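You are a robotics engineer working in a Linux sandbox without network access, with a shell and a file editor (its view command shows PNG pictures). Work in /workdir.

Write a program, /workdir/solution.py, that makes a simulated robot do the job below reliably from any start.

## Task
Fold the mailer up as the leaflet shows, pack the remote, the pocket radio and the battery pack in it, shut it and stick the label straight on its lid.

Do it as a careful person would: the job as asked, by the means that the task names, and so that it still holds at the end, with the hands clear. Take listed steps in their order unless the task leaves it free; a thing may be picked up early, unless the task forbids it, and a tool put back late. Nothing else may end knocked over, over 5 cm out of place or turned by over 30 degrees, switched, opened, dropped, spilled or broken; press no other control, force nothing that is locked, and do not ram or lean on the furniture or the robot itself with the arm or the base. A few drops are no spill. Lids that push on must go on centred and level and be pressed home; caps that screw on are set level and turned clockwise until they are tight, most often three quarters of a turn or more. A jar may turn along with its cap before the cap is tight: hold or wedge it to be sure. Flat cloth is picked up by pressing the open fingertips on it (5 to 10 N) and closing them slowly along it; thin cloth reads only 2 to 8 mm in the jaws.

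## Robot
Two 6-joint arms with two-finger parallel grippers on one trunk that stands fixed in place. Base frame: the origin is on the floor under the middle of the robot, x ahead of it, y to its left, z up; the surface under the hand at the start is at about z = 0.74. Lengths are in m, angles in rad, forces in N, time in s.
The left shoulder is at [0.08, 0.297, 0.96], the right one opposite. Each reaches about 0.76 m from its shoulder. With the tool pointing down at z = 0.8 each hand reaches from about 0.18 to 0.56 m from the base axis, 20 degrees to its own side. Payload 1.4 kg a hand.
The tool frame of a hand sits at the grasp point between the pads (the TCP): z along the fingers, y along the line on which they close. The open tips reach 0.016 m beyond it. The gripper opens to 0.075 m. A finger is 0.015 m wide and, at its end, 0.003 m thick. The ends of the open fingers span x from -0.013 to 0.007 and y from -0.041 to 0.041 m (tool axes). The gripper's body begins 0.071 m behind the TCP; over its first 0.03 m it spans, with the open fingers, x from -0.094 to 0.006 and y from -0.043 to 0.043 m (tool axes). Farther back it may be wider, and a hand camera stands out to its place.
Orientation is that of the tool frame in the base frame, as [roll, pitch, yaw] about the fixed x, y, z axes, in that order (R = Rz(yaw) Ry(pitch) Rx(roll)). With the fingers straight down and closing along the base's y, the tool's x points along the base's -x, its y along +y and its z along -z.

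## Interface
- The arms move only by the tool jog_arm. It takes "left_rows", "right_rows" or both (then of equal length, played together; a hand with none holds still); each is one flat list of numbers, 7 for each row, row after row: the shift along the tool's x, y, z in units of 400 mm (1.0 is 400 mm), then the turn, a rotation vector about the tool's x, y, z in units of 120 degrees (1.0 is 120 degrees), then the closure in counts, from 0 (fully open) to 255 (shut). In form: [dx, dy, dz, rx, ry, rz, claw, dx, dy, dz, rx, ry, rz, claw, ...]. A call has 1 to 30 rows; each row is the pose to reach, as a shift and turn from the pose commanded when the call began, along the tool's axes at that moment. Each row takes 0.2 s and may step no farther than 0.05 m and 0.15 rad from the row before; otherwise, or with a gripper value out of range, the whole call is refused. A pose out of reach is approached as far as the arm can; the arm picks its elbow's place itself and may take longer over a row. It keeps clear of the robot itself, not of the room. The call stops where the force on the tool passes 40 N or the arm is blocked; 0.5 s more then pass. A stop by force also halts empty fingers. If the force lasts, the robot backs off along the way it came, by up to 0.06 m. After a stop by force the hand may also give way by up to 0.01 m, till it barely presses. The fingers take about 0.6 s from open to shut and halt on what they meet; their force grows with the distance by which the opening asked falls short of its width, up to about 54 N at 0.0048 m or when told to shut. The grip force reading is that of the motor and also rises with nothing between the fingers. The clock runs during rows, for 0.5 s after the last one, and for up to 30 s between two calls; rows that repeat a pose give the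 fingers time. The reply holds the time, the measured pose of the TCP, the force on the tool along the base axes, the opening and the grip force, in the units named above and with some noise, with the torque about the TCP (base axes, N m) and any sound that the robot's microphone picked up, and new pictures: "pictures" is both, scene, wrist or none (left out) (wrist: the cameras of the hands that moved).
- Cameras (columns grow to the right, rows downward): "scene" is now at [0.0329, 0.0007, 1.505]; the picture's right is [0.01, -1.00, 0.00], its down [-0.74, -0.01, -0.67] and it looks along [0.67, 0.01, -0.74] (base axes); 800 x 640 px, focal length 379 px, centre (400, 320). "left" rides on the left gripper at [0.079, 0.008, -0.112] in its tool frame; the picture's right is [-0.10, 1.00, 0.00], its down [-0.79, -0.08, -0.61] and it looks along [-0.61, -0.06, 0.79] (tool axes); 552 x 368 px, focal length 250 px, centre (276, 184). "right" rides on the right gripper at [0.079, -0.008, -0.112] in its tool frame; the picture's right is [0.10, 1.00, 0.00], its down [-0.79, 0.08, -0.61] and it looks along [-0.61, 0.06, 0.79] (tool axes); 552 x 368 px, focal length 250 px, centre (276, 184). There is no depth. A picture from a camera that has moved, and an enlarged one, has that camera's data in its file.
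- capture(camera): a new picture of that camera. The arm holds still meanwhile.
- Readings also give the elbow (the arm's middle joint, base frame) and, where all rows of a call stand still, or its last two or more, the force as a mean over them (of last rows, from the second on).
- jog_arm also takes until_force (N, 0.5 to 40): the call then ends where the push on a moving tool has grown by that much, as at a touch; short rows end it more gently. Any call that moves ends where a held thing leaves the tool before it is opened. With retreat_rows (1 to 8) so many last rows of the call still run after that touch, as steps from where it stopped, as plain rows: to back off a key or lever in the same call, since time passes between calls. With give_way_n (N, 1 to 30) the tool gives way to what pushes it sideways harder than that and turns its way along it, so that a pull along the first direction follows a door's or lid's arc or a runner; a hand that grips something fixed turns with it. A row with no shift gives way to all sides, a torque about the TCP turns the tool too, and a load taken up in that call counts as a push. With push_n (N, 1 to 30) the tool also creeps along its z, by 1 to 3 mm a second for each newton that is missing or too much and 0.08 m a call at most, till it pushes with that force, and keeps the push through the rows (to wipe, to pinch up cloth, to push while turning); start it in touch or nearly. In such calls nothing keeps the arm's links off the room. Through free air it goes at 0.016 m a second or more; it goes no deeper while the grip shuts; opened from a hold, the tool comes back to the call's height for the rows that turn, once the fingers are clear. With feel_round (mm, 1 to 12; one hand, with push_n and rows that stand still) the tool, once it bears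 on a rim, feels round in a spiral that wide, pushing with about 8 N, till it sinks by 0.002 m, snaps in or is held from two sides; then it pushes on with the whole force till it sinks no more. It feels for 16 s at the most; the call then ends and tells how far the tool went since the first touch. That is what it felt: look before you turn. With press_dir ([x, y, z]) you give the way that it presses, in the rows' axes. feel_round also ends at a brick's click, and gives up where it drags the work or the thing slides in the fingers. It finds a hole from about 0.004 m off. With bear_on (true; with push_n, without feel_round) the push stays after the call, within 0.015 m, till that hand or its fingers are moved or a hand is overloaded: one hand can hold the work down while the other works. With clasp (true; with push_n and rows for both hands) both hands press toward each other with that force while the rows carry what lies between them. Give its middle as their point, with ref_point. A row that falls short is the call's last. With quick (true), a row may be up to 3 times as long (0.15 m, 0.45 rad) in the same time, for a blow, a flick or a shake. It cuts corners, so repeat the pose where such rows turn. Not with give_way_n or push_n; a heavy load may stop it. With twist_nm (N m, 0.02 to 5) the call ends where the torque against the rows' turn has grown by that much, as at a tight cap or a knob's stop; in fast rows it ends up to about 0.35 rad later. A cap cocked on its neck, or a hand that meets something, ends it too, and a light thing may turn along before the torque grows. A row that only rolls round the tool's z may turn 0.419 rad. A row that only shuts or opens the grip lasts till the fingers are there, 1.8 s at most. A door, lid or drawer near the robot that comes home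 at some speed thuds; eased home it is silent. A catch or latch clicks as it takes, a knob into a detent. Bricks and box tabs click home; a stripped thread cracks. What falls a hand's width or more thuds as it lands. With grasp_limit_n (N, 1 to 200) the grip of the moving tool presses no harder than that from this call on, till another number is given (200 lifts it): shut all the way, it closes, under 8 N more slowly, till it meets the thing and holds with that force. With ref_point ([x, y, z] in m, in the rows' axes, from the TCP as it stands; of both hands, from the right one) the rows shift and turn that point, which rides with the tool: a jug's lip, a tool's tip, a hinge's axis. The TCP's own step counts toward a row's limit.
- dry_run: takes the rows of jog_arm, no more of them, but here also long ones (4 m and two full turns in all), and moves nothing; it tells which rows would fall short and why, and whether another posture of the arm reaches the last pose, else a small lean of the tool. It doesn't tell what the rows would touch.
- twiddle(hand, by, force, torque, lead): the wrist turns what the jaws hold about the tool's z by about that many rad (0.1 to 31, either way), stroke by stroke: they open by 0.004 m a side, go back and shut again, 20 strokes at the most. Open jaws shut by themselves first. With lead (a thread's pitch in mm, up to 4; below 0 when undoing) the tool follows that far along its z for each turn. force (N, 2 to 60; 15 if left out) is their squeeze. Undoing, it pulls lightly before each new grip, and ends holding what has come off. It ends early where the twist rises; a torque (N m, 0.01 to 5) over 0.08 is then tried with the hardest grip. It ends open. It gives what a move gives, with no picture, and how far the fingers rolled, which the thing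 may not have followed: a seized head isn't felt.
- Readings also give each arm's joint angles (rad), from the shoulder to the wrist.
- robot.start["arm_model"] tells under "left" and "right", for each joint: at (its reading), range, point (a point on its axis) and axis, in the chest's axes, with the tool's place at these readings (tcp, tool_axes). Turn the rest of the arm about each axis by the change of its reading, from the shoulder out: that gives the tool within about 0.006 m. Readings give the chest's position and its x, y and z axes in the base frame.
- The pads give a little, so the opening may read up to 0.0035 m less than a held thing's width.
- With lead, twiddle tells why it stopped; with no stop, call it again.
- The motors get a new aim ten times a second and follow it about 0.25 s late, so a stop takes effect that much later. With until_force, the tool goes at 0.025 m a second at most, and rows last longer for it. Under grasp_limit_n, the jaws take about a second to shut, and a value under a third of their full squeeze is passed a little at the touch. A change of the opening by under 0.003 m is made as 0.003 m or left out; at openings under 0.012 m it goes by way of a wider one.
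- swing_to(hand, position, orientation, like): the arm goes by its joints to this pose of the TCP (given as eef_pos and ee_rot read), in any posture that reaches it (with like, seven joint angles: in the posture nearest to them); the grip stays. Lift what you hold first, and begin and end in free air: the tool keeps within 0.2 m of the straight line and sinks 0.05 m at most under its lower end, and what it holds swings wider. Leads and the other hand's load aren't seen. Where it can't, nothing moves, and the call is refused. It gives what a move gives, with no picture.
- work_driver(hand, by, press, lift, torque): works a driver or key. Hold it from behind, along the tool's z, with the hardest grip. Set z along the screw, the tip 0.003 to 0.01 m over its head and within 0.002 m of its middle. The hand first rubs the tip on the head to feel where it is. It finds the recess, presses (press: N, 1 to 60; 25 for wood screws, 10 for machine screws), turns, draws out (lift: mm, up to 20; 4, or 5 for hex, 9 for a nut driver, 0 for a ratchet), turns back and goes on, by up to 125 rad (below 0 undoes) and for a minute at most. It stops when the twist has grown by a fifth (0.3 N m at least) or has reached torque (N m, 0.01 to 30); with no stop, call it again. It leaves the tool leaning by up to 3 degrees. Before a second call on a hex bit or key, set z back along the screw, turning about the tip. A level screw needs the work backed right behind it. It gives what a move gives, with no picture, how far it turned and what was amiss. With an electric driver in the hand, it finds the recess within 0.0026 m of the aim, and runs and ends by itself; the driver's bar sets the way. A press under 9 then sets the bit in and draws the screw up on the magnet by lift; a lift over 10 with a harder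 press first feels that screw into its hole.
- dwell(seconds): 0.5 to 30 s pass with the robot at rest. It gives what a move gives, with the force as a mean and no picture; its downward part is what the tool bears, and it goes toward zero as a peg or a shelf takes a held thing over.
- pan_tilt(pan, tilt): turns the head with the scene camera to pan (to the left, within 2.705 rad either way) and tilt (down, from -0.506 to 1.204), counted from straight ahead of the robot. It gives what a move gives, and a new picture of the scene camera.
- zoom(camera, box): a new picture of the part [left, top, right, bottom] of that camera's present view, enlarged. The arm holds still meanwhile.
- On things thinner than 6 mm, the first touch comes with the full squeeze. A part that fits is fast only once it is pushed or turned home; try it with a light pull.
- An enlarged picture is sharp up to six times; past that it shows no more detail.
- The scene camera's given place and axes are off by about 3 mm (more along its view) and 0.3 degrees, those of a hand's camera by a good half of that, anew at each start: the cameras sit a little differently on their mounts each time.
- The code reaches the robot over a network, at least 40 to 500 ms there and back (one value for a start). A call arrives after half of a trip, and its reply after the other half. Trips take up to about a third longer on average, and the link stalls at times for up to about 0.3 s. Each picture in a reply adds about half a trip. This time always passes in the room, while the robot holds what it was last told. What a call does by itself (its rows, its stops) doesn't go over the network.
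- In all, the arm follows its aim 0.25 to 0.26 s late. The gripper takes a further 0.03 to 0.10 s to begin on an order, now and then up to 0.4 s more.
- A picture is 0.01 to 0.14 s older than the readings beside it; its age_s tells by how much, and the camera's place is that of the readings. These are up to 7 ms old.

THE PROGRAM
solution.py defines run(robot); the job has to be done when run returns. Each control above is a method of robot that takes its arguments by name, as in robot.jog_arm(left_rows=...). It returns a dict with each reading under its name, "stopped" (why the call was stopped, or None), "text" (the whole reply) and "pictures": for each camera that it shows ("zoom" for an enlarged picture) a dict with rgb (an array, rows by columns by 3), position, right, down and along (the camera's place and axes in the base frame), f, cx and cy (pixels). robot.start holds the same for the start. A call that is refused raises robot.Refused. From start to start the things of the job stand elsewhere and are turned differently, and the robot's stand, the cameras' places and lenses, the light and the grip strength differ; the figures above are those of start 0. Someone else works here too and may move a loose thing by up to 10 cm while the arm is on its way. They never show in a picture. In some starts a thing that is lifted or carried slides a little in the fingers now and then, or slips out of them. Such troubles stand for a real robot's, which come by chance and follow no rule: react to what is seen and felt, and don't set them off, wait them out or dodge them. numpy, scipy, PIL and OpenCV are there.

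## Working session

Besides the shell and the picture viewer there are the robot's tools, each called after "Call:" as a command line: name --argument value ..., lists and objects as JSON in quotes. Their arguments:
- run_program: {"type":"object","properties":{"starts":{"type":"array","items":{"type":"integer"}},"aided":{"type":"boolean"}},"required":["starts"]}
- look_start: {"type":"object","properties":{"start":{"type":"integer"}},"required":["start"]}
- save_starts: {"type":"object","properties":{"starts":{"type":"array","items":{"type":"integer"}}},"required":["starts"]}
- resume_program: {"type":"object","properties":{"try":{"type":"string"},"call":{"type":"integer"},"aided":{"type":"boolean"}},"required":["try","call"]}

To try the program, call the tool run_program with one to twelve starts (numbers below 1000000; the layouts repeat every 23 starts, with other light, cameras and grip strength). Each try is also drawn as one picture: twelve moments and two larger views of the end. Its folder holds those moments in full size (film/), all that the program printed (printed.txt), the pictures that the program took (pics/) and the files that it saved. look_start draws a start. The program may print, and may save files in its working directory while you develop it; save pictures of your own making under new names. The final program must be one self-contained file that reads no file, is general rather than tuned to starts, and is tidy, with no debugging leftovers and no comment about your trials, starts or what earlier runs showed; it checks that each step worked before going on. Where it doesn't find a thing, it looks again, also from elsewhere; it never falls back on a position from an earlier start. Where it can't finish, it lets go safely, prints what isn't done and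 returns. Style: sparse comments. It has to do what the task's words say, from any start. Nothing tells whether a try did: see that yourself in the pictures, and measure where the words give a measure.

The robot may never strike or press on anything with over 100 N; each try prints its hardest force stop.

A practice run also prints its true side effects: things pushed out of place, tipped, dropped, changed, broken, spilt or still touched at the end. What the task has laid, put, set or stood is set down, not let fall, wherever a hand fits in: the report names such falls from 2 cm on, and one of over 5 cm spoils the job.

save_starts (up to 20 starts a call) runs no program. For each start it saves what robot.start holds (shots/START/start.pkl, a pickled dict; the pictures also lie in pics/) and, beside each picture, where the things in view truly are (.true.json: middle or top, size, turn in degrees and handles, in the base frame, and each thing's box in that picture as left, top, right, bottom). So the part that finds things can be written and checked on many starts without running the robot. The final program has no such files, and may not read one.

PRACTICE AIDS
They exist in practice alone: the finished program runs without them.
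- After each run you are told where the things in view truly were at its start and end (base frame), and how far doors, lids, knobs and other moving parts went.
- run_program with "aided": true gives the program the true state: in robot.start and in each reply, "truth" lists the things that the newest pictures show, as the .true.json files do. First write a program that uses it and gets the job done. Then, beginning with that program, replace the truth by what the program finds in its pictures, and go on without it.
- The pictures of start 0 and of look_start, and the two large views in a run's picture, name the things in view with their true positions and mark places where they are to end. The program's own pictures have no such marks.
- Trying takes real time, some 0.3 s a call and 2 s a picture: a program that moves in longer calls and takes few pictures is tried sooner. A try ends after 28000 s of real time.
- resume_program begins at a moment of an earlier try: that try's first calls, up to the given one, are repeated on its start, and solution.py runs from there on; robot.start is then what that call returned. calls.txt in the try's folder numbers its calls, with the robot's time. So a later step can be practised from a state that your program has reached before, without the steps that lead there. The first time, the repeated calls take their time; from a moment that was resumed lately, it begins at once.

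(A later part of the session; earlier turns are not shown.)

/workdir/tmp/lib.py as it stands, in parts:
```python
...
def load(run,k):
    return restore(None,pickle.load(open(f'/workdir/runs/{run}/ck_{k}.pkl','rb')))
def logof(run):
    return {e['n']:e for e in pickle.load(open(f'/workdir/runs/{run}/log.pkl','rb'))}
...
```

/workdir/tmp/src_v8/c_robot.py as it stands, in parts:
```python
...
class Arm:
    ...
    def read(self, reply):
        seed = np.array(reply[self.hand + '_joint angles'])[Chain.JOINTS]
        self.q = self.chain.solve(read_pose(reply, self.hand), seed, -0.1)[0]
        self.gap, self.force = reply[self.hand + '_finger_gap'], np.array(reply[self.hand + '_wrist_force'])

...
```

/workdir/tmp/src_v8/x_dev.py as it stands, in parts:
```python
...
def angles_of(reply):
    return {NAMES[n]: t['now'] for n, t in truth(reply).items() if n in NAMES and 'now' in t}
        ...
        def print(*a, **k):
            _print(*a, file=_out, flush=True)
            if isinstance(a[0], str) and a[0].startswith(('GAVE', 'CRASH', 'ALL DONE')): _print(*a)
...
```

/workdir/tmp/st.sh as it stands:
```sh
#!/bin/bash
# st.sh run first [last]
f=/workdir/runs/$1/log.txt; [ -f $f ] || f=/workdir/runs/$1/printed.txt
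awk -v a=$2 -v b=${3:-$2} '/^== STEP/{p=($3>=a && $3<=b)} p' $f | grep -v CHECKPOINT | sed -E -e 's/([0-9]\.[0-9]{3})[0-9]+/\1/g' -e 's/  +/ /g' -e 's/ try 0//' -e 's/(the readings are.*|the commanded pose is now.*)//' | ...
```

View /workdir/runs/062_start54/film.png

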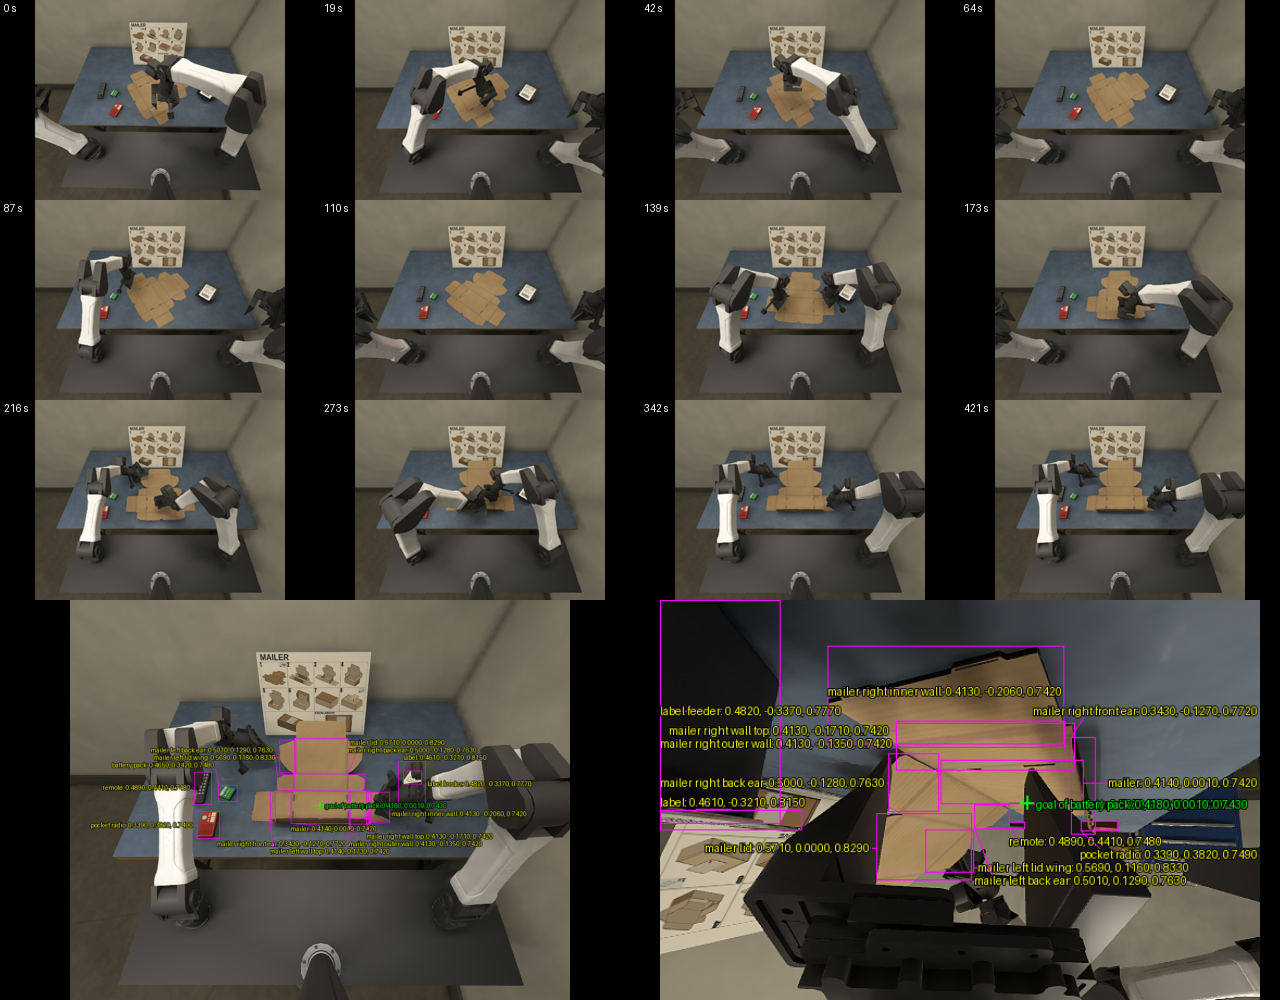

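```bash
cd /workdir; sed -n '/^def side_pose/,$p' src/g_fold.py; W=200 tmp/st.sh 062_start47 14 15 | head -70; grep -E "^ ! " runs/062_start47/log.txt | cut -c1-250
```

```text
def side_pose(job, arm, tip, tilt, gap, y, lean):
    """The hand leans toward the robot, clear of the lid; `tip` is the inner fingertip."""
    T = inward(job, arm, (tip[0], y, tip[2]), 180, tilt, 90)
    T = hinge(apply(T, [0, 0, TIP]), job.way(1, 0, 0), rad(lean)) @ T
    return by_finger(job, T, gap, (-side_of(job, arm)[0], 0, 0))


def on_side(job, outer, rolled, r):
    """A point on the outer face of the side, r beyond the top of the outer wall."""
    return job.on('innerR' if r > 0 else 'outerR', 168 + r, 0, -3, outerR=outer, topR=min(rolled, 90), innerR=max(rolled - 90, 0))


def pushing(job, outer, rolled, r, tilt, gap, force):
    """A stage in which the inner fingertip pushes on the side; from the level position on it pushes straight down."""
    slope = outer + (min(rolled, 180 - outer) if r > 0 else 0)
    return on_side(job, outer, rolled, r), tilt, gap, force * vec(-sin(slope), 0, cos(slope))


def propping(job, outer, tilt, gap, force):
    """A stage in which the outer fingertip pushes on the outer wall."""
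    return on_side(job, outer, 0, -15) + 1000 * gap * vec(-cos(tilt), 0, sin(tilt)), tilt, gap, force * vec(-sin(outer), 0, cos(outer))


def side_row(job, arm, stage, place):
    tip, tilt, gap, force = stage
    return arm.pressing(side_pose(job, arm, tip, tilt, gap, *place), job.way(*force * [side_of(job, arm)[0], 1, 1])), claw_for(gap)


def side_place(job, arm, stages, state):
    letter, holder = side_of(job, arm)[1], other(job, arm)
    return choose(job, arm, lambda *place: [side_pose(job, arm, *stage[:3], *place) for stage in stages], ((-15, -25, -35), (12, 20, 28)),
                  [state] * len(stages), max(stage[2] for stage in stages), holder.balls(holder.q, 0), 'the side', [n + letter for n in ('outer', 'top', 'inner', 'fear', 'bear')])[0]


def crease_side(job, arm):
    """The clamp tips the box so that a finger gets under the side; the finger lifts the outer wall and folds its top over."""
    bot, holder = job.bot, other(job, arm)
    s, letter = side_of(job, arm)
    lift = [pushing(job, a, 0, -18, 58 - a / 4, 0, 6) for a in (17, 25, 37, 45, 62, 70, 82, 90)]
    fold = [pushing(job, *p, 0, 5) for p in ((90, 5, 15, 35), (90, 10, 38, 32), (90, 35, 38, 25), (90, 60, 38, 20), (80, 85, 38, 20), (75, 95, 38, 20))]
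    place = side_place(job, arm, [((245, 0, 10), 58, 0)] + lift[::7] + fold[1::2], {})

    def under(x, z):
        return side_pose(job, arm, (x, 0, z), 58, 0, *place)
    go(job, arm, under(260, 16), SHUT)
    bot.move({holder: [holder.held, hinge(job.at(-s * job.half_width(-s), 0, 0), job.way(0, -s, 0), np.arctan(58 / (238 + job.half_width(-s)))) @ holder.held]})
    say(job, holder, 'tilted')
    bot.move({arm: [under(245, 10), under(210, 10)]}, speed=0.08)
    bot.move({holder: [holder.held, holder.pressing(holder.held, -15 * UP)]}, speed=0.1)
    bot.move({arm: [arm.pressing(under(x, 10), job.way(-3 * s, 0, 3)) for x in (185, 165, 148)] + [side_row(job, arm, stage, place) for stage in lift]}, speed=0.09)
    say(job, arm, 'outer up')
    for stage in fold:
        bot.move({arm: side_row(job, arm, stage, place)}, speed=0.06)
    say(job, arm, 'fold')
    bot.wait(4)
    say(job, arm, 'held')
    bot.move({arm: [side_pose(job, arm, on_side(job, outer, rolled, 42), 35, 0, *place) for outer, rolled in ((60, 100), (54, 80), (48, 60), (42, 50))]})
    job.look(**{'outer' + letter: 50, 'top' + letter: 60, 'inner' + letter: 10})


def roll_stages(job, outer, rolled):
    """Raising the outer wall and rolling the inner one down. The push is near the wall's top, so that its first crease gives."""
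    if rolled < 78:
        rise = [pushing(job, *p) for p in ((outer - 8, rolled - 12, 27, 45, 0.05, 0), (outer + 5, rolled, 25, 42, 0.05, 2),
                                           (76, rolled + 8, 24, 32, 0.046, 2.5), (88, 90, 23, 24, 0.04, 6))]
    else:
        rise = [propping(job, *p) for p in ((outer - 14, 56, 0.07, 0), (outer + 10, 54, 0.066, 2), (78, 50, 0.058, 3), (92, 42, 0.046, 3), (92, 30, 0.034, 3))]
    return rise + [pushing(job, 90, *p) for p in ((105, 22, 20, 0.034, 8), (122, 22, 18, 0.032, 9), (135, 24, 12, 0.032, 10), (140, 42, 0, 0.04, 10))]


def latch_side(job, arm):
    """The open fingers straddle the side, roll the inner wall down and work its tabs into the slots."""
    bot, holder = job.bot, other(job, arm)
    s, letter = side_of(job, arm)
    shut, sprung = ({n + letter: a for n, a in zip(('outer', 'top', 'inner'), angles)} for angles in ((90, 85, 95), (52, 45, 50)))
    outer, top, inner = (job.angles[n] for n in shut)
    if job.tries > 1 and job.locked and top + inner < 60:
        # The rising side may be catching on the lid's wing.
        lean_back(job, arm, 'lid', -30, 4)
    stages = roll_stages(job, min(outer, 60), top + inner)
    place = side_place(job, arm, stages[::2] + [((80, 0, 25), 0, 0.026)], {'back': 90})

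    def astride(gap, z, middle=None):
        return side_pose(job, arm, (104.7 - 1000 * gap if middle is None else middle - 500 * gap, 0, z), 0, gap, *place)

    def squeeze(gap, z, force):
        bot.move({arm: (arm.pressing(astride(gap, z), -force * UP), claw_for(gap)), holder: holder.pressing(holder.held, -8 * UP)}, speed=0.04, rest=2)
        say(job, arm, f'gap {gap} {arm.gap} {bot.reply[arm.hand + "_gripper_force"]}')

    def work_tabs(gaps):
        """Squeeze and stroke the wall down till the tabs click; gives the wall's middle as the fingers feel it."""
        middle = 100
        for gap in gaps:
            if bot.clicks:
                break
            squeeze(0.014, 24, 0)
            squeeze(gap, 20, 4)
            middle = s * job.tip_of(arm)[0]
            squeeze(gap, 6, 9)
            bot.grip({arm: claw_for(0.014)})
        bot.move({arm: (astride(0.026, 14, 100), claw_for(0.026))}, speed=0.05)
        bot.move({arm: astride(0.026, 95, 100)})
        job.look(failed=None if bot.clicks else sprung, back=90, **shut)
        return middle

    def press_top(middle):
        go(job, arm, astride(0.003, 88, middle), claw_for(0.003))
        bot.move({arm: astride(0.003, 76, middle)}, speed=0.06)
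        bot.settle({arm: astride(0.003, 76, middle)}, 0.0015, 1)
        bot.move({arm: [arm.pressing(astride(0.003, 70, middle), -force * UP) for force in (2, 18)]}, speed=0.06, rest=4)
        say(job, arm, 'top pressed')
        bot.move({arm: [astride(0.003, z, middle) for z in (72, 95)]}, speed=0.1)
    middle = 100
    if outer < 80:
        bot.clicks = 0
        go(job, arm, *side_row(job, arm, stages[0], place))
        job.angles.update(shut)
        for stage in stages[1:]:
            bot.move({arm: side_row(job, arm, stage, place)}, speed=0.06, rest=10 * (stage is stages[-2]))
            say(job, arm, f'roll {_f(stage[0])}')
            if stage is stages[-4] and (job.tip_of(arm)[::2] * [s, 1] > (107, 57)).all():
                # The fingertip stands on the wall's top instead of beyond it.
                for again in ((88, 72, 20, 24, 0.04, 0), (88, 80, 30, 24, 0.04, 0), (90, 105, 26, 20, 0.034, 6)):
                    bot.move({arm: side_row(job, arm, pushing(job, *again), place)}, speed=0.06)
                    say(job, arm, f'relief {again}')
        for gap in (0.033, 0.026, 0.019):
            squeeze(gap, 20, 4)
            if FORCE_RETRY(job, arm, gap):
                bot.move({arm: (astride(0.06, 60, 100), claw_for(0.06))}, speed=0.08)
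                bot.move({arm: astride(0.06, 120, 100)}, speed=0.08)
                job.look(**sprung)
                job.angles['top' + letter] = min(job.angles['top' + letter], 70)
                return
        middle = work_tabs((0.0098, 0.009))
    for off in (-2, -5, 0):
        if bot.clicks or job.angles['outer' + letter] < 80:
            break
        job.angles.update(shut)
        press_top(np.clip(middle, 96, 104) + off)
        if not bot.clicks:
            go(job, arm, astride(0.026, 95, 100), claw_for(0.026))
            bot.move({arm: astride(0.026, 26, 100)}, speed=0.1)
            middle = work_tabs((0.0092, 0.0084))
    if bot.clicks and job.angles['outer' + letter] > 80:
        shut.update({'fear' + letter: 90, 'bear' + letter: 90})
        job.angles.update(shut, front=90, back=90)
        job.locked.update(shut, ['front', 'back'] * bool(job.locked))
    else:
        job.angles['top' + letter] = min(job.angles['top' + letter], 70)


def by_faces(job, panel, state, point, direction, flip, back=0):
    """The pose that holds a panel at `point`, the fingers lying in its plane along `direction` (degrees, flat blank)."""
    along = vec(cos(direction), sin(direction), 0)
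    T = tool_at(vec(*point, 1.5) / 1000 - back * along, along, flip * np.cross(UP, along))
    return panel_frames(job.B, {**job.angles, **state})[panel] @ T


== STEP 14 lock the right side
 choose the side r [-25.0, 20.0] room 0 slack 0.78 feeder:0@0/fin15
279 roll [145 0 78] r [157 -20 66] aim [157 -21 67] F [2 -0 -2] (391 132 -90) outerR=58
280 roll [108 0 86] r [125 -23 74] aim [123 -25 74] F [4 -2 0] (391 132 -90) outerR=82
281 roll [83 0 72] r [104 -24 63] aim [119 -37 40] F [4 -1 5] (391 132 -90) topR=54 outerR=90 innerR=40
282 roll [81 0 67] r [101 -26 52] aim [121 -42 31] F [4 -4 4] (391 132 -90) topR=90
283 roll [81 0 62] r [99 -27 47] aim [124 -45 24] F [-1 0 6] (391 132 -90) topR=98
284 roll [81 0 58] r [98 -29 40] aim [124 -47 20] F [0 -2 3] (390 132 -90) innerR=48
285 roll [70 0 43] r [95 -38 20] aim [110 -45 11] F [5 -3 2] (390 132 -90) innerR=57
286 gap 0.033 0.032 1.4 r [90 -34 15] aim [96 -33 7] F [1 -2 2] (390 132 -90) 
287 gap 0.026 0.026 0.8 r [94 -33 15] aim [100 -33 7] F [-1 0 1] (391 132 -90) innerR=75 topR=89
 ! 288 jog_arm ['stopped in row 3 (right hand): the held thing left the tool; 
290 gap 0.019 0.017 9.8 r [96 -34 16] aim [103 -33 7] F [1 -1 5] (391 132 -90) innerR=95 topR=75
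 ! 291 jog_arm ['stopped in row 2 (right hand): the held thing left the tool; 
293 gap 0.014 0.013 0.0 r [99 -23 24] aim [98 -25 24] F [-1 2 -1] (393 133 -89) innerR=109 topR=69
294 gap 0.009 0.010 3.3 r [101 -28 13] aim [108 -33 8] F [3 -3 2] (393 133 -89) 
295 gap 0.009 0.010 5.0 r [100 -29 3] aim [118 -45 -21] F [1 -1 9] (393 133 -89) 
297 gap 0.014 0.014 0.0 r [98 -23 25] aim [98 -25 24] F [1 -1 -0] (393 133 -89) 
298 gap 0.009 0.009 3.3 r [101 -29 12] aim [108 -33 8] F [-1 -0 1] (393 133 -89) 
 ! 299 jog_arm ['heard: click, click']
299 gap 0.009 0.009 3.4 r [101 -30 3] aim [118 -45 -21] F [0 -0 9] (393 132 -89) innerR=99 topR=81
303 LOOK39 share 0.86 unclear at [394 129 -89] moved [3 0 1] err [1 -3 -0] back:88/nan outerR:90/90 topR:85/81 innerR:95/98 | 
305 LOOK40 try 1 share 0.91 at [394 130 -89] moved [3 0 1] err [1 -2 -0] back:88/88 topL:36/22 outerR:90/90 topR:85/81 innerR:95/98 | 
== STEP 15 lock the left side
310 LOOK41 share 0.92 at [390 130 -89] moved [-3 0 -0] err [0 -3 -0] topL:36/22 innerL:1/14 | lid=1
313 clamped 0.002 r [18 -61 11] aim [20 -64 10] F [-1 0 1] (393 133 -89) 
315 LOOK42 share 0.90 at [394 130 -89] moved [3 0 0] err [1 -3 -0] | 
 choose the side l [-15.0, 28.0] room 7 slack 0.59
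317 roll [148 0 77] l [-165 -16 61] aim [-159 -10 65] F [-7 3 -2] (393 133 -89) topL=19 innerL=10 outerL=56
318 roll [110 0 87] l [-152 -7 71] aim [-123 -15 75] F [-9 2 -0] (397 129 -91) innerL=1 topL=12 outerL=66
319 roll [83 0 72] l [-120 -14 59] aim [-107 -29 49] F [-7 2 3] (397 128 -91) topL=4 innerL=-5 fearL=90 outerL=90
320 roll [81 0 67] l [-119 -25 47] aim [-105 -38 42] F [-5 1 -2] (397 128 -91) topL=8
321 roll [81 0 62] l [-119 -30 41] aim [-106 -43 36] F [-5 0 5] (397 128 -91) 
322 roll [81 0 58] l [-123 -36 38] aim [-107 -49 31] F [-8 2 4] (397 128 -91) topL=15
323 roll [70 0 43] l [-134 -38 40] aim [-98 -50 21] F [-12 -4 18] (397 128 -91) fearL=94 topL=30 innerL=-2 bearL=95
324 gap 0.033 0.033 0.0 l [-134 -31 31] aim [-91 -29 11] F [-14 -7 27] (400 124 -92) fearL=100 innerL=1 bearL=98
325 gap 0.026 0.025 0.0 l [-131 -29 27] aim [-95 -29 11] F [-9 -4 22] (400 124 -92) topL=26
326 gap 0.019 0.018 0.1 l [-128 -28 25] aim [-98 -29 11] F [-8 -5 17] (400 124 -92) topL=23
327 gap 0.014 0.014 0.0 l [-126 -27 25] aim [-98 -15 24] F [-7 -5 8] (400 124 -92) fearL=96 bearL=94
328 gap 0.009 0.009 0.1 l [-126 -27 19] aim [-103 -29 11] F [-7 -3 10] (400 123 -92) 
329 gap 0.009 0.008 0.1 l [-131 -34 2] aim [-106 -46 -12] F [-9 -1 18] (400 123 -92) 
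331 gap 0.014 0.013 0.1 l [-128 -35 16] aim [-98 -15 24] F [-7 -1 -2] (401 123 -92) topL=19
332 gap 0.009 0.007 0.1 l [-123 -36 13] aim [-103 -29 11] F [-4 -2 6] (401 122 -92) fearL=91 bearL=91
333 gap 0.009 0.007 0.0 l [-127 -37 2] aim [-106 -46 -12] F [-9 -5 18] (401 122 -92) topL=22
337 LOOK43 share 0.89 at [402 118 -92] moved [8 -13 -3] err [0 -3 -0] back:88/nan wingL:13/107 outerL:81/82 topL:16/22 innerL:14/6 | innerL=6 outerL=82 wingL=107
342 top pressed l [-132 -20 67] aim [-113 -80 30] F [-6 1 18] (402 120 -92) topL=47 outerL=64 fearL=88 wingL=86
 ! 346 jog_arm ['stopped in row 4 (left hand): the force on the tool passed its limit at 40 N (
lock the left side: a hand met something
356 LOOK44 share 0.82 at [390 127 -89] moved [-12 9 3] err [0 -3 -0] wingL:12/83 outerL:49/51 topL:31/22 innerL:-4/4 | topL=22 wingL=83 outerL=51
359 clamped 0.002 r [19 -66 6] aim [20 -64 10] F [2 -2 1] (388 130 -89) 
361 LOOK45 share 0.77 at [389 128 -89] moved [-2 1 0] err [1 -2 -0] | 
 choose the side l [-15.0, 28.0] room 12 slack 0.57
363 roll [149 0 78] l [-157 -10 62] aim [-160 -9 67] F [-0 -0 -1] (388 130 -89) outerL=62
364 roll [114 0 88] l [-126 -13 74] aim [-126 -15 78] F [-6 5 -1] (388 130 -89) topL=17 innerL=-1 outerL=86 wingL=92
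365 roll [83 0 72] l [-123 -11 61] aim [-107 -30 49] F [-13 -4 12] (388 130 -89) topL=13 innerL=-8 outerL=90
366 roll [81 0 67] l [-121 -15 52] aim [-106 -38 42] F [-6 0 6] (388 130 -89) innerL=-5
367 roll [81 0 62] l [-121 -19 42] aim [-107 -43 36] F [-6 4 4] (388 130 -89) 
368 roll [81 0 58] l [-122 -21 42] aim [-107 -49 31] F [-9 2 7] (388 130 -89) topL=20
369 roll [70 0 43] l [-132 -22 46] aim [-99 -49 21] F [-14 -4 20] (388 130 -89) topL=34 fearL=94 innerL=0 bearL=96
370 gap 0.033 0.032 0.0 l [-131 -14 37] aim [-92 -29 11] F [-15 -6 29] (390 126 -90) topL=38 fearL=106 bearL=106
371 gap 0.026 0.024 0.0 l [-128 -11 35] aim [-95 -29 11] F [-11 -5 24] (390 126 -90) 
372 gap 0.019 0.017 0.0 l [-125 -10 33] aim [-98 -29 12] F [-8 -4 20] (390 126 -90) topL=35
373 gap 0.014 0.013 0.1 l [-123 -10 33] aim [-98 -15 24] F [-8 -1 9] (390 126 -90) fearL=102
374 gap 0.009 0.008 0.1 l [-121 -9 28] aim [-103 -29 12] F [-10 -2 17] (390 125 -90) bearL=102
375 gap 0.009 0.007 0.1 l [-126 -7 18] aim [-106 -46 -11] F [-13 -3 26] (391 125 -90) innerL=-4
377 gap 0.014 0.012 0.0 l [-128 -9 25] aim [-98 -15 24] F [-9 1 -1] (390 124 -90) fearL=107 bearL=106
378 gap 0.009 0.008 0.0 l [-124 -11 22] aim [-103 -29 12] F [-8 0 9] (390 124 -90) fearL=104 bearL=101
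379 gap 0.009 0.007 0.2 l [-125 -9 17] aim [-107 -46 -11] F [-13 -3 26] (390 124 -90) fearL=109 bearL=105
383 LOOK46 share 0.93 at [391 119 -90] moved [2 -9 -1] err [-0 -3 0] back:88/nan wingL:9/125 outerL:87/87 topL:86/22 innerL:95/1 | innerL=1 topL=22 fearL=89 outerL=87 wingL=125 bearL=90
387 top pressed l [-104 -19 69] aim [-116 -78 32] F [-2 -1 24] (391 122 -90) innerL=-4 outerL=90 wingL=139
```

```bash
cd /workdir; grep -n "^def \|^class " src/g_fold.py src/f_slide.py src/i_pack.py src/e_survey.py| cut -c1-150; grep -hE "^ ! " runs/062_start*/log.txt | grep -c force; for d in runs/062_start*; do echo "$d: $(awk '/^== STEP/{s=$3} /^ ! .*force on the tool/{printf "%s ", s}' $d/log.txt)"; done
```

```text
src/g_fold.py:4:def side_of(job, arm):
src/g_fold.py:9:def inward(job, arm, tip, azimuth, tilt, roll=0.0):
src/g_fold.py:16:def by_finger(job, T, gap, toward):
src/g_fold.py:21:def hold_down(job, arm, xs, ys, azimuths, avoid, states, claw=SHUT, tilts=(35, 20, 45, 10), rolls=(0, 180, -30, 30, -60, 60, -90, 90)
src/g_fold.py:32:def let_go(job, arm, lift=0.025):
src/g_fold.py:36:def clamp_pose(job, arm, out, z, stands):
src/g_fold.py:41:def clamp(job, arm):
src/g_fold.py:56:def unclamp(job, arm):
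src/g_fold.py:64:def hold_with(job, arm):
src/g_fold.py:78:def carry(job, arm, goal):
src/g_fold.py:97:def front_edge(angle):
src/g_fold.py:101:def by_corner(job, T, gap, point, lean):
src/g_fold.py:107:def front_pad(job, arm, angle, tilt, x, lean):
src/g_fold.py:114:def front_push(job, arm, angle, *option):
src/g_fold.py:121:def crease_front(job):
src/g_fold.py:173:def need_front_crease(job):
src/g_fold.py:180:def behind_back(x, angle, r, out=0):
src/g_fold.py:185:def raise_back(job):
src/g_fold.py:213:def overfold_back(job):
src/g_fold.py:261:def raise_front(job, arm, passes):
src/g_fold.py:280:def fold_ear(job, arm, kind):
src/g_fold.py:299:def lean_back(job, arm, panel, angle, force):
src/g_fold.py:315:def stand_up(job, arm, panel, angle, rests_at, seconds):
src/g_fold.py:330:def side_pose(job, arm, tip, tilt, gap, y, lean):
src/g_fold.py:337:def on_side(job, outer, rolled, r):
src/g_fold.py:342:def pushing(job, outer, rolled, r, tilt, gap, force):
src/g_fold.py:348:def propping(job, outer, tilt, gap, force):
src/g_fold.py:353:def side_row(job, arm, stage, place):
src/g_fold.py:358:def side_place(job, arm, stages, state):
src/g_fold.py:364:def crease_side(job, arm):
src/g_fold.py:390:def roll_stages(job, outer, rolled):
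src/g_fold.py:400:def latch_side(job, arm):
src/g_fold.py:481:def by_faces(job, panel, state, point, direction, flip, back=0):
src/f_slide.py:4:def station(job, y, margin=0.1):
src/f_slide.py:9:def outline_gap(B, obstacles, points=FLAT[0][::4]):
src/f_slide.py:15:def work_place(job):
src/f_slide.py:24:def slide_route(job, goal):
src/f_slide.py:40:def pointing(arm, tip):
src/f_slide.py:47:def inner_points(angles):
src/f_slide.py:55:def slide_grips(job, route):
src/f_slide.py:70:def slide_blank(job, goal):
src/i_pack.py:8:def thing_grip(F, pitch, flip, at, above=0.0):
src/i_pack.py:15:def plan_shift(job, name, goal):
src/i_pack.py:35:def draw_near(job, name):
src/i_pack.py:51:def holds(arm, name):
src/i_pack.py:55:def take(job, name, goal):
src/i_pack.py:84:def set_down(job, name, goal, grip, height):
src/i_pack.py:106:def shift_thing(job, name, goal, height):
src/i_pack.py:121:def parking_places(job, name, busy):
src/i_pack.py:137:def in_the_way(job, name, busy):
src/i_pack.py:141:def clear_away(job, busy):
src/i_pack.py:156:def packed(job, name):
src/i_pack.py:160:def seek_in_box(job, name):
src/i_pack.py:169:def pack(job, name):
src/e_survey.py:7:def rest_pose(arm):
src/e_survey.py:11:def corners(B, angles):
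src/e_survey.py:16:def azimuth_from(arm, point):
src/e_survey.py:21:class Job:
0
runs/062_start47: 
runs/062_start50: 
runs/062_start54: 
runs/062_start56: 
runs/062_start57: 
runs/062_start60: 
runs/062_start62: 
runs/062_start63: 
runs/062_start64: 
runs/062_start65: 
runs/062_start66: 
runs/062_start67: 
```

```bash
cd /workdir; W=200 tmp/st.sh 062_start47 15 | tail -n +58 | cut -c1-200 | head -40; sed -n '/^def lean_back/,/^def side_pose/p' src/g_fold.py; sed -n 1,75p src/x_dev.py
```

```text
412 roll [115 0 89] l [-126 -12 73] aim [-126 -14 78] F [-3 1 -1] (387 123 -90) topL=18 innerL=-2 outerL=86 wingL=96
413 roll [83 0 72] l [-120 -6 62] aim [-107 -30 49] F [-11 1 11] (390 120 -91) innerL=-5 outerL=90 wingL=108
414 roll [81 0 67] l [-117 -8 63] aim [-106 -39 42] F [-10 -3 17] (390 120 -91) topL=15 fearL=92
415 relief (88, 72, 20, 24, 0.04, 0) l [-120 -5 67] aim [-107 -11 70] F [-4 -1 -0] (390 120 -91) wingL=105
416 relief (88, 80, 30, 24, 0.04, 0) l [-119 -4 66] aim [-96 -11 70] F [-12 0 4] (390 120 -91) 
417 relief (90, 105, 26, 20, 0.034, 6) l [-118 -9 49] aim [-100 -32 45] F [-9 6 4] (390 120 -91) 
418 roll [81 0 62] l [-119 -18 41] aim [-107 -43 36] F [-5 2 3] (390 120 -91) 
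419 roll [81 0 58] l [-121 -21 39] aim [-107 -49 31] F [-7 4 6] (390 120 -91) topL=20
420 roll [70 0 43] l [-131 -22 43] aim [-99 -49 21] F [-15 -3 20] (390 120 -91) fearL=95 topL=34 innerL=0 bearL=96
421 gap 0.033 0.032 0.0 l [-128 -13 38] aim [-92 -29 11] F [-15 -7 29] (393 114 -92) topL=37 fearL=105 bearL=106
422 gap 0.026 0.024 0.0 l [-125 -10 35] aim [-95 -29 11] F [-10 -4 26] (393 114 -92) 
423 gap 0.019 0.018 0.1 l [-123 -9 32] aim [-98 -29 11] F [-10 -3 19] (393 114 -92) 
424 gap 0.014 0.014 0.1 l [-121 -8 32] aim [-98 -15 24] F [-7 -3 6] (394 114 -92) fearL=102 topL=34 bearL=103
425 gap 0.009 0.008 0.1 l [-118 -8 28] aim [-103 -29 11] F [-7 1 15] (394 114 -92) 
426 gap 0.009 0.008 0.0 l [-124 -5 17] aim [-107 -46 -12] F [-14 -4 26] (394 114 -92) innerL=-4
428 gap 0.014 0.013 0.0 l [-125 -8 25] aim [-98 -15 24] F [-10 4 -0] (393 114 -92) fearL=107 bearL=108
429 gap 0.009 0.009 0.0 l [-122 -9 23] aim [-103 -29 11] F [-10 2 11] (393 114 -92) 
430 gap 0.009 0.008 0.1 l [-124 -8 15] aim [-107 -46 -12] F [-13 -5 24] (393 114 -92) 
434 LOOK50 share 0.91 at [394 111 -92] moved [6 -9 -2] err [1 -2 0] back:89/nan wingL:12/123 outerL:88/88 topL:86/22 innerL:95/0 | innerL=0 topL=22 fearL=90 bearL=90 wingL=123
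438 top pressed l [-103 -18 70] aim [-115 -79 31] F [-4 -2 24] (393 113 -92) topL=25 innerL=-5 wingL=130
 ! 441 jog_arm ['stopped in row 4 (left hand): the force on the tool passed its limit at 40 N (
lock the left side: a hand met something
451 LOOK51 share 0.85 at [388 117 -90] moved [-6 6 2] err [0 -3 -0] lid:-8/nan wingL:13/92 outerL:50/51 topL:29/22 innerL:-5/2 | innerL=2 topL=22 fearL=87 outerL=51 wingL=92
454 clamped 0.002 r [22 -66 7] aim [20 -64 10] F [-0 1 0] (387 120 -90) 
456 LOOK52 share 0.76 at [388 117 -90] moved [-0 1 0] err [1 -3 0] | 
 choose the lid l [115.0, 55.0, 0.0] room 14 slack 0.63
458 leant l [-68 117 157] aim [-76 117 151] F [1 -5 3] (387 120 -90) wingL=81 lid=-22
460 LOOK53 share 0.92 at [388 117 -90] moved [0 0 -0] err [1 -3 0] lid:-11/-9 wingL:13/81 innerL:-5/2 | lid=-9
 choose the side l [-15.0, 20.0] room 12 slack 0.73
462 roll [150 0 78] l [-154 -13 60] aim [-161 -11 66] F [-2 2 -0] (387 120 -90) outerL=64
463 roll [115 0 89] l [-126 -13 74] aim [-127 -15 78] F [-5 5 -1] (387 120 -90) innerL=-2 outerL=85 wingL=97
464 roll [83 0 72] l [-122 -14 60] aim [-108 -27 51] F [-13 1 11] (387 120 -90) topL=17 innerL=-6 outerL=90 fearL=90 wingL=106
465 roll [81 0 67] l [-120 -15 62] aim [-106 -34 44] F [-10 -3 16] (387 120 -90) 
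466 relief (88, 72, 20, 24, 0.04, 0) l [-123 -13 63] aim [-107 -12 70] F [-2 -3 0] (388 120 -90) 
467 relief (88, 80, 30, 24, 0.04, 0) l [-121 -12 62] aim [-96 -12 69] F [-12 -1 3] (388 119 -90) 
468 relief (90, 105, 26, 20, 0.034, 6) l [-119 -13 62] aim [-100 -29 47] F [-13 -2 18] (388 119 -90) 
469 roll [81 0 62] l [-119 -13 62] aim [-107 -38 39] F [-12 -2 25] (388 119 -90) bearL=93
470 roll [81 0 58] l [-122 -20 43] aim [-107 -42 35] F [-8 2 8] (388 119 -90) innerL=-2
471 roll [70 0 43] l [-129 -21 47] aim [-98 -43 25] F [-14 -3 17] (388 119 -90) topL=32 fearL=93
472 gap 0.033 0.033 0.1 l [-131 -18 39] aim [-91 -26 13] F [-14 -4 27] (388 119 -90) fearL=100 bearL=100
def lean_back(job, arm, panel, angle, force):
    """Push the lid away from the robot, out of the hands' way; `panel` is the one whose crease gives."""
    holder, first = other(job, arm), job.angles.get(panel, 0) + 7

    def tip(a, azimuth, tilt, roll):
        return inward(job, arm, job.on('lid', 70, 225, 6, **{panel: a}), azimuth, tilt, roll)
    arc = np.linspace(first, angle, 4)
    option, _ = choose(job, arm, lambda *o: [tip(a, *o) for a in arc], ((115, 100, 130), (55, 45, 65), (90, 0, -90, 45)),
                       [{panel: a - 3} for a in arc], 0, holder.balls(holder.q, 0), 'the lid')
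    go(job, arm, tip(first, *option), SHUT)
    job.bot.move({arm: [arm.pressing(tip(a, *option), -force * job.normal('lid', **{panel: a})) for a in arc[1:]]}, speed=0.1, rest=int(3 * force))
    say(job, arm, 'leant')
    job.bot.move({arm: [tip(a, *option) for a in arc[-2::-1]]})
    job.look(**{panel: 0.45 * angle + 0.55 * (first - 7)})


def stand_up(job, arm, panel, angle, rests_at, seconds):
    """Push the lid forward from behind; `panel` is the one whose crease gives."""
    holder, first = other(job, arm), job.angles[panel] - 10

    def tip(a, azimuth, tilt, roll, x=75):
        return inward(job, arm, job.on('lid', x, 214, -3, **{panel: a}), azimuth, tilt, roll)
    option, _ = choose(job, arm, lambda *o: [tip(first, *o, 170), tip(first, *o), tip(angle, *o)], ((180, 195, 165), (50, 40, 60), (90, 45, 0)),
                       [{}, {}, {panel: angle + 4}], 0, holder.balls(holder.q, 0), 'the lid')
    go(job, arm, tip(first, *option, 170), SHUT)
    job.bot.move({arm: [tip(a, *option) for a in np.linspace(first, angle, 4)]}, speed=0.1, rest=5 * seconds)
    say(job, arm, 'upright')
    job.bot.move({arm: [tip(first, *option), tip(first, *option, 170)]}, speed=0.1)
    job.look(**{panel: rests_at})


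def side_pose(job, arm, tip, tilt, gap, y, lean):


import pickle as _pickle, base64 as _b64, zlib as _zlib, time as _time, traceback as _tb
from PIL import Image as _Image
np.set_printoptions(precision=4, suppress=True, linewidth=200)
def save(name, obj):
    _pickle.dump(obj, open(name + '.pkl', 'wb'))
def savepic(name, pic):
    _Image.fromarray(pic['rgb'] if isinstance(pic, dict) else pic).save(name + '.png')
def _plain(o):
    return {k: v for k, v in o.__dict__.items() if k not in ('robot', 'bot', 'left', 'right', 'arms', 'chain', 'reply', 'head', 'holder', 'rgb', 'tints')}
def _state(job):
    bot = job.bot
    return dict(job=_plain(job), holder=job.holder and job.holder.hand, bot=_plain(bot), arms=[_plain(a) for a in bot.arms], chains=[a.chain.__dict__ for a in bot.arms],
                head=_plain(bot.head), calls=bot.calls)
def checkpoint(job, name):
    save(f'ck_{name}', _state(job))
    print('CHECKPOINT', name, 'call', job.bot.calls, 'clock', _log[-1]['clock'] if _log else 0, 'real %.0f' % (_time.time() - _t0), flush=True)
def restore(robot, d=None):
    d = d or _pickle.loads(_zlib.decompress(_b64.b64decode(STATE)))
    def make(cls, dd):
        o = cls.__new__(cls); o.__dict__.update(dd); return o
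    job = make(Job, d['job']); bot = job.bot = make(Robot, d['bot']); bot.robot = robot
    bot.arms = tuple(make(Arm, a) for a in d['arms']); bot.left, bot.right = job.left, job.right = bot.arms
    for a, c in zip(bot.arms, d['chains']): a.chain = make(Chain, c)
    bot.head = make(View, d['head']); bot.reply = robot and robot.start
    bot.__dict__.setdefault('moved', ()); bot.__dict__.setdefault('clicks', 0); bot.__dict__.setdefault('aims', {}); job.__dict__.setdefault('tries', 0); job.__dict__.setdefault('disputed', np.eye(4))
    for a in bot.arms: a.__dict__.setdefault('trim', np.zeros(3)); a.__dict__.setdefault('adrift', False)
    job.holder = d.get('holder') and getattr(job, d['holder'])
    return job
NAMES = {'front wall': 'front', 'back wall': 'back', 'lid': 'lid', 'tuck flap': 'flap'}
for _s, _S in (('left', 'L'), ('right', 'R')):
    for _a, _b in (('front ear', 'fear'), ('back ear', 'bear'), ('lid wing', 'wing'), ('outer wall', 'outer'), ('wall top', 'top'), ('inner wall', 'inner')): NAMES[_s + ' ' + _a] = _b + _S
def truth(reply):
    return {t['name'].replace('mailer ', '').replace('pocket ', ''): t for t in reply.get('truth') or []}
def angles_of(reply):
    return {NAMES[n]: t['now'] for n, t in truth(reply).items() if n in NAMES and 'now' in t}
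_t0, _log, _shots, _said = _time.time(), [], [], {}
_call = Robot.call
def _logged(self, name, **args):
    r = _call(self, name, **args)
    if 'left_eef_pos' in r:
        _log.append(dict(n=self.calls, name=name, clock=r.get('clock'), truth=r.get('truth'), stopped=r['stopped'], text=r['text'][-200:],
                         **{a.hand: dict(q=a.q, order=a.order, aim_q=a.aim_q, F=a.force, gap=a.gap, grip=r[a.hand + '_gripper_force']) for a in self.arms}))
    return r
Robot.call = _logged
def news(reply):
    """the true angles that changed since they were last printed"""
    out = {n: round(a) for n, a in angles_of(reply).items() if abs(a - _said.get(n, 0)) > 2.5}
    _said.update(out)
    return ' '.join(f'{n}={a}' for n, a in out.items())
def _box(reply):
    m = truth(reply).get('mailer')
    return '(%.0f %.0f %.0f%s)' % (m['centre'][0] * 1e3, m['centre'][1] * 1e3, m['yaw'], ' t%d' % m['tilt'] if m['tilt'] else '') if m else ''
def _f(v):
    return '[' + ' '.join('%.0f' % x for x in v) + ']'
def say(job, a, tag, point=(0, 0, TIP)):
    r = job.bot.reply; at = lambda T: _f(apply(inv(job.B) @ T, point) * 1e3)
    print(job.bot.calls, tag, a.hand[0], at(a.now), 'aim', at(a.aim), 'F', _f(a.force @ job.B[:3, :3]), _box(r), news(r))
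def _shot(im, name):
    out = np.zeros((288, 360, 3), np.uint8); h = round(360 * im.shape[0] / im.shape[1])
    out[:h] = cv2.resize(im, (360, h), interpolation=cv2.INTER_AREA)[:288]
    cv2.putText(out, name, (4, 18), 0, 0.55, (255, 255, 0), 2)
    _shots.append(out)
    k = (len(_shots) - 1) // 16
    S = _shots[16 * k:]; S = S + [0 * out] * (-len(S) % 4)
    cv2.imwrite(f'sheet{k}.jpg', np.vstack([np.hstack(S[i:i + 4]) for i in range(0, len(S), 4)])[..., ::-1])
def _keep(job, view, **more):
    cv2.imwrite(f'v{job.bot.calls}.png', view.rgb[..., ::-1])
    save(f'v{job.bot.calls}', dict(view=_plain(view), truth=job.bot.reply.get('truth'), state=_state(job), **more))
def audit(job, view, prior, spread, x, expected, share, clear, attempt):
    r = job.bot.reply; m = truth(r).get('mailer'); true = angles_of(r); est = dict(zip(FOLDS, np.degrees(x[3:])))
    err = _f([(x[0] - m['centre'][0]) * 1e3, (x[1] - m['centre'][1]) * 1e3, wrap(np.degrees(x[2]) - m['yaw'], 360)]) if m else ''
    bad = ' '.join(f'{n}:{est[n]:.0f}/{true.get(n, np.nan):.0f}' for n in FOLDS if n in expected or abs(est[n] - true.get(n, est[n])) > 6)
    print(job.bot.calls, f'LOOK{len(_shots)} try {attempt} share {share:.2f}', '' if clear else 'unclear', 'at', _f([x[0] * 1e3, x[1] * 1e3, np.degrees(x[2])]), 'moved', _f((x - prior)[:3] * [1e3, 1e3, 57.3]), 'err', err, bad, '|', news(r))
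```

```bash
cd /workdir; cat > tmp/d2.py <<'E'
exec(open('tmp/lib.py').read())
import os,re
for d in sorted(glob.glob('runs/06[12]_start*')):
    run=os.path.basename(d)
    txt=open(d+'/log.txt').read()
    ck={int(a):int(b) for a,b in re.findall(r'CHECKPOINT (\d+) call (\d+)',txt)}
    if 14 not in ck: continue
    L=logof(run)
    def ang(n):
        A={}
        for i in sorted(L):
            if i<=n: A.update(angles_of(L[i]))
        return A
    out=run
    for k,s in ((14,'R'),(15,'L')):
        if k not in ck: continue
        A=ang(ck[k]); J=load(run,k).angles
        out+='  | '+s+' '+' '.join('%s %.0f(%.0f)'%(n[:4],A.get(n,np.nan),J[n]) for n in ('back','lid','wing'+s,'outer'+s,'top'+s,'inner'+s))
        if k+1 in ck: out+=' -> wing %.0f lid %.0f n%d'%(ang(ck[k+1]).get('wing'+s,np.nan),ang(ck[k+1]).get('lid',np.nan),ck[k+1]-ck[k])
    print(out)
E
python3 tmp/d2.py; W=200 tmp/st.sh 062_start47 9; W=200 tmp/st.sh 062_start57 9;  W=200 tmp/st.sh 062_start57 15 16 | head -40
```

```text
061_start25  | R back 85(84) lid 9(2) wing -1(-0) oute 50(45) topR 17(53) inne 34(2) -> wing -1 lid 9 n22  | L back 88(90) lid 9(1) wing 9(-2) oute 49(48) topL 18(35) inne 26(10) -> wing -2 lid 1 n26
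061_start28  | R back 89(89) lid 8(2) wing -6(-5) oute 49(36) topR 31(47) inne 11(15) -> wing -6 lid 8 n41  | L back 88(90) lid 8(2) wing 6(-1) oute 51(51) topL 30(38) inne 10(5) -> wing -2 lid 1 n32
061_start30  | R back 89(88) lid 4(2) wing -1(-1) oute 50(48) topR 25(26) inne 21(24) -> wing -1 lid 4 n26  | L back 89(90) lid 4(2) wing 9(-1) oute 48(50) topL 32(58) inne 19(1) -> wing -2 lid 1 n32
061_start32  | R back 88(88) lid 3(2) wing -1(-2) oute 50(37) topR 23(60) inne 21(0) -> wing -1 lid 3 n61  | L back 88(90) lid 3(1) wing 10(7) oute 49(48) topL 31(39) inne 12(6) -> wing 6 lid 0 n30
061_start35  | R back 88(87) lid 12(4) wing 2(2) oute 49(47) topR 21(34) inne 20(8) -> wing 1 lid 12 n24  | L back 88(90) lid 12(3) wing 14(-2) oute 51(50) topL 26(38) inne 14(6) -> wing -2 lid 2 n34
061_start38  | R back 87(87) lid 10(2) wing -4(-4) oute 50(48) topR 20(37) inne 22(6) -> wing -4 lid 10 n18  | L back 88(90) lid 10(2) wing 11(-2) oute 51(50) topL 27(37) inne 14(5) -> wing -2 lid 1 n34
061_start42  | R back 87(86) lid 5(3) wing -1(-1) oute 50(45) topR 22(52) inne 30(3) -> wing -1 lid 5 n24  | L back 88(90) lid 5(3) wing 7(8) oute 51(52) topL 26(34) inne 9(1) -> wing 7 lid 0 n104
062_start47  | R back 87(88) lid 8(1) wing -13(-13) oute 50(48) topR 19(31) inne 22(13) -> wing -13 lid 8 n28  | L back 88(90) lid 8(1) wing 14(14) oute 51(47) topL 22(36) inne 14(1)
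062_start50  | R back 88(87) lid 8(3) wing -6(-6) oute 50(49) topR 46(46) inne 4(3) -> wing -6 lid 8 n20  | L back 88(90) lid 8(3) wing 8(4) oute 51(53) topL 28(37) inne 8(-1) -> wing 3 lid 1 n40
062_start56  | R back 89(88) lid 6(2) wing -4(-4) oute 50(48) topR 21(38) inne 19(4) -> wing -4 lid 6 n24  | L back 88(90) lid 6(1) wing 7(7) oute 52(51) topL 30(36) inne 3(-1) -> wing 7 lid 1 n33
062_start57  | R back 86(86) lid 12(2) wing -8(-8) oute 50(48) topR 19(32) inne 22(10) -> wing -8 lid 12 n28  | L back 88(90) lid 12(2) wing 6(6) oute 42(42) topL 34(34) inne 6(0) -> wing 6 lid 1 n34
062_start60  | R back 86(86) lid 8(3) wing -6(-6) oute 50(49) topR 46(46) inne 3(4) -> wing -6 lid 8 n18  | L back 88(90) lid 8(1) wing 12(1) oute 51(49) topL 24(35) inne 16(5) -> wing 0 lid 1 n32
062_start63  | R back 86(86) lid 4(2) wing -1(-1) oute 49(47) topR 19(44) inne 26(2) -> wing -1 lid 4 n26  | L back 88(90) lid 4(2) wing 5(6) oute 37(37) topL 23(31) inne 0(-3) -> wing 5 lid 1 n37
062_start64  | R back 87(86) lid 8(2) wing -1(-2) oute 50(49) topR 21(32) inne 20(11) -> wing -1 lid 8 n28  | L back 88(90) lid 8(2) wing -1(-1) oute 50(50) topL 28(37) inne 13(4) -> wing -2 lid 1 n35
062_start65  | R back 88(88) lid 4(2) wing -1(-1) oute 50(42) topR 21(38) inne 25(19) -> wing -1 lid 4 n26  | L back 88(90) lid 4(1) wing 9(5) oute 49(47) topL 29(38) inne 15(6) -> wing 5 lid 1 n47
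062_start66  | R back 87(87) lid 5(2) wing -2(-2) oute 50(47) topR 19(44) inne 24(1) -> wing -2 lid 5 n26  | L back 88(90) lid 5(2) wing 6(4) oute 52(51) topL 25(36) inne 11(3) -> wing 4 lid 1 n30
062_start67  | R back 88(87) lid 8(2) wing -3(-3) oute 49(48) topR 19(31) inne 25(15) -> wing -3 lid 8 n30  | L back 88(90) lid 8(3) wing 6(-1) oute 51(52) topL 28(35) inne 10(3) -> wing -2 lid 1 n32
== STEP 9 raise the left side
 choose the side l [-25.0, 12.0] room 7 slack 0.31
219 tilted r [27 -66 31] aim [23 -65 32] F [-4 4 -2] (388 127 -90 t6) 
222 outer up l [-97 -24 55] aim [-87 -31 58] F [-4 1 -1] (391 125 -92) topL=6 fearL=90 outerL=90
228 fold l [-74 -29 81] aim [-86 -34 67] F [1 -0 8] (391 126 -92) innerL=28 topL=43 bearL=95
229 held l [-74 -29 80] aim [-86 -34 67] F [1 -0 7] (391 126 -92) 
231 LOOK30 share 0.89 at [392 123 -92] moved [2 -8 -2] err [1 -3 0] outerL:47/50 topL:37/22 innerL:1/14 | innerL=14 topL=22 outerL=50 fearL=87 bearL=88
== STEP 9 raise the left side
 choose the side l [-15.0, 12.0] room -5 slack 0.52 radio:-5@0/body7
217 tilted r [25 -62 31] aim [22 -62 32] F [-2 2 -1] (389 -10 -90 t7) front=86
220 outer up l [-97 -16 55] aim [-88 -17 62] F [-5 -2 1] (391 -11 -91) front=89 topL=5 outerL=90 innerL=3 bearL=91
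226 fold l [-74 -16 80] aim [-90 -24 64] F [1 1 5] (391 -11 -91) innerL=17 topL=50 bearL=98
227 held l [-74 -16 80] aim [-90 -24 64] F [2 0 6] (391 -11 -91) 
229 LOOK29 share 0.90 at [391 -5 -91] moved [6 -9 -4] err [0 6 0] outerL:49/50 topL:34/27 innerL:0/6 | innerL=6 topL=27 outerL=50 bearL=87
== STEP 15 lock the left side
304 LOOK39 share 0.92 at [393 41 -89] moved [-2 -1 -0] err [-0 6 0] topL:37/31 | 
307 clamped 0.002 r [20 -64 9] aim [20 -64 10] F [-4 4 -0] (394 35 -89) 
309 LOOK40 share 0.91 at [394 41 -89] moved [1 0 0] err [-0 6 0] | 
 choose the side l [-15.0, 28.0] room 3 slack 0.62
311 roll [159 0 70] l [-171 -12 57] aim [-170 -9 59] F [-3 5 -3] (394 35 -89) outerL=48
312 roll [110 0 87] l [-126 -15 73] aim [-124 -15 76] F [-2 6 -3] (394 35 -89) outerL=82
313 roll [83 0 72] l [-104 -18 58] aim [-112 -31 46] F [-1 -1 6] (394 35 -89) topL=96 outerL=89 innerL=11
314 roll [81 0 67] l [-97 -21 55] aim [-113 -39 38] F [0 1 6] (394 35 -89) innerL=17
315 roll [81 0 62] l [-95 -21 51] aim [-115 -43 32] F [-0 -0 6] (394 35 -89) topL=99 innerL=26
316 roll [81 0 58] l [-94 -24 45] aim [-116 -47 28] F [-1 1 4] (394 35 -89) innerL=37
317 roll [70 0 43] l [-90 -35 26] aim [-105 -46 19] F [-1 -2 3] (394 35 -89) innerL=49
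318 gap 0.033 0.031 1.1 l [-91 -29 11] aim [-94 -27 10] F [-0 0 3] (394 35 -89) innerL=61
 ! 319 jog_arm ['stopped in row 3 (left hand): the held thing left the tool; 
321 gap 0.026 0.026 0.4 l [-96 -27 11] aim [-97 -27 10] F [-0 0 1] (395 35 -89) innerL=83 topL=83
322 gap 0.019 0.019 6.3 l [-98 -27 11] aim [-101 -27 11] F [1 1 -0] (395 35 -89) innerL=94 topL=76 bearL=90
 ! 323 jog_arm ['stopped in row 5 (left hand): the held thing left the tool; 
325 gap 0.014 0.014 3.8 l [-101 -25 15] aim [-98 -15 24] F [1 0 -6] (396 35 -89 t1) innerL=105 topL=70
 ! 326 jog_arm ['stopped in row 4 (left hand): the held thing left the tool; 
 ! 327 jog_arm ['heard: click, click']
328 gap 0.009 0.01 0.3 l [-103 -25 11] aim [-105 -27 11] F [1 0 1] (396 35 -89) innerL=100 topL=80
329 gap 0.009 0.01 0.7 l [-102 -26 4] aim [-112 -43 -14] F [-1 -2 15] (396 35 -89) 
333 LOOK41 share 0.93 at [396 42 -89] moved [2 1 -0] err [-0 7 0] back:89/nan outerL:90/90 topL:85/82 innerL:95/98 | 
== STEP 16 open the lid wide
 choose the lid l [115.0, 65.0, 0.0] room 13 slack 0.51
335 leant l [-73 133 126] aim [-78 131 118] F [-1 -4 2] (396 35 -89) lid=-43
337 LOOK42 share 0.92 at [396 42 -89] moved [-0 -0 -0] err [-0 7 -0] lid:-23/-22 | lid=-22
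```

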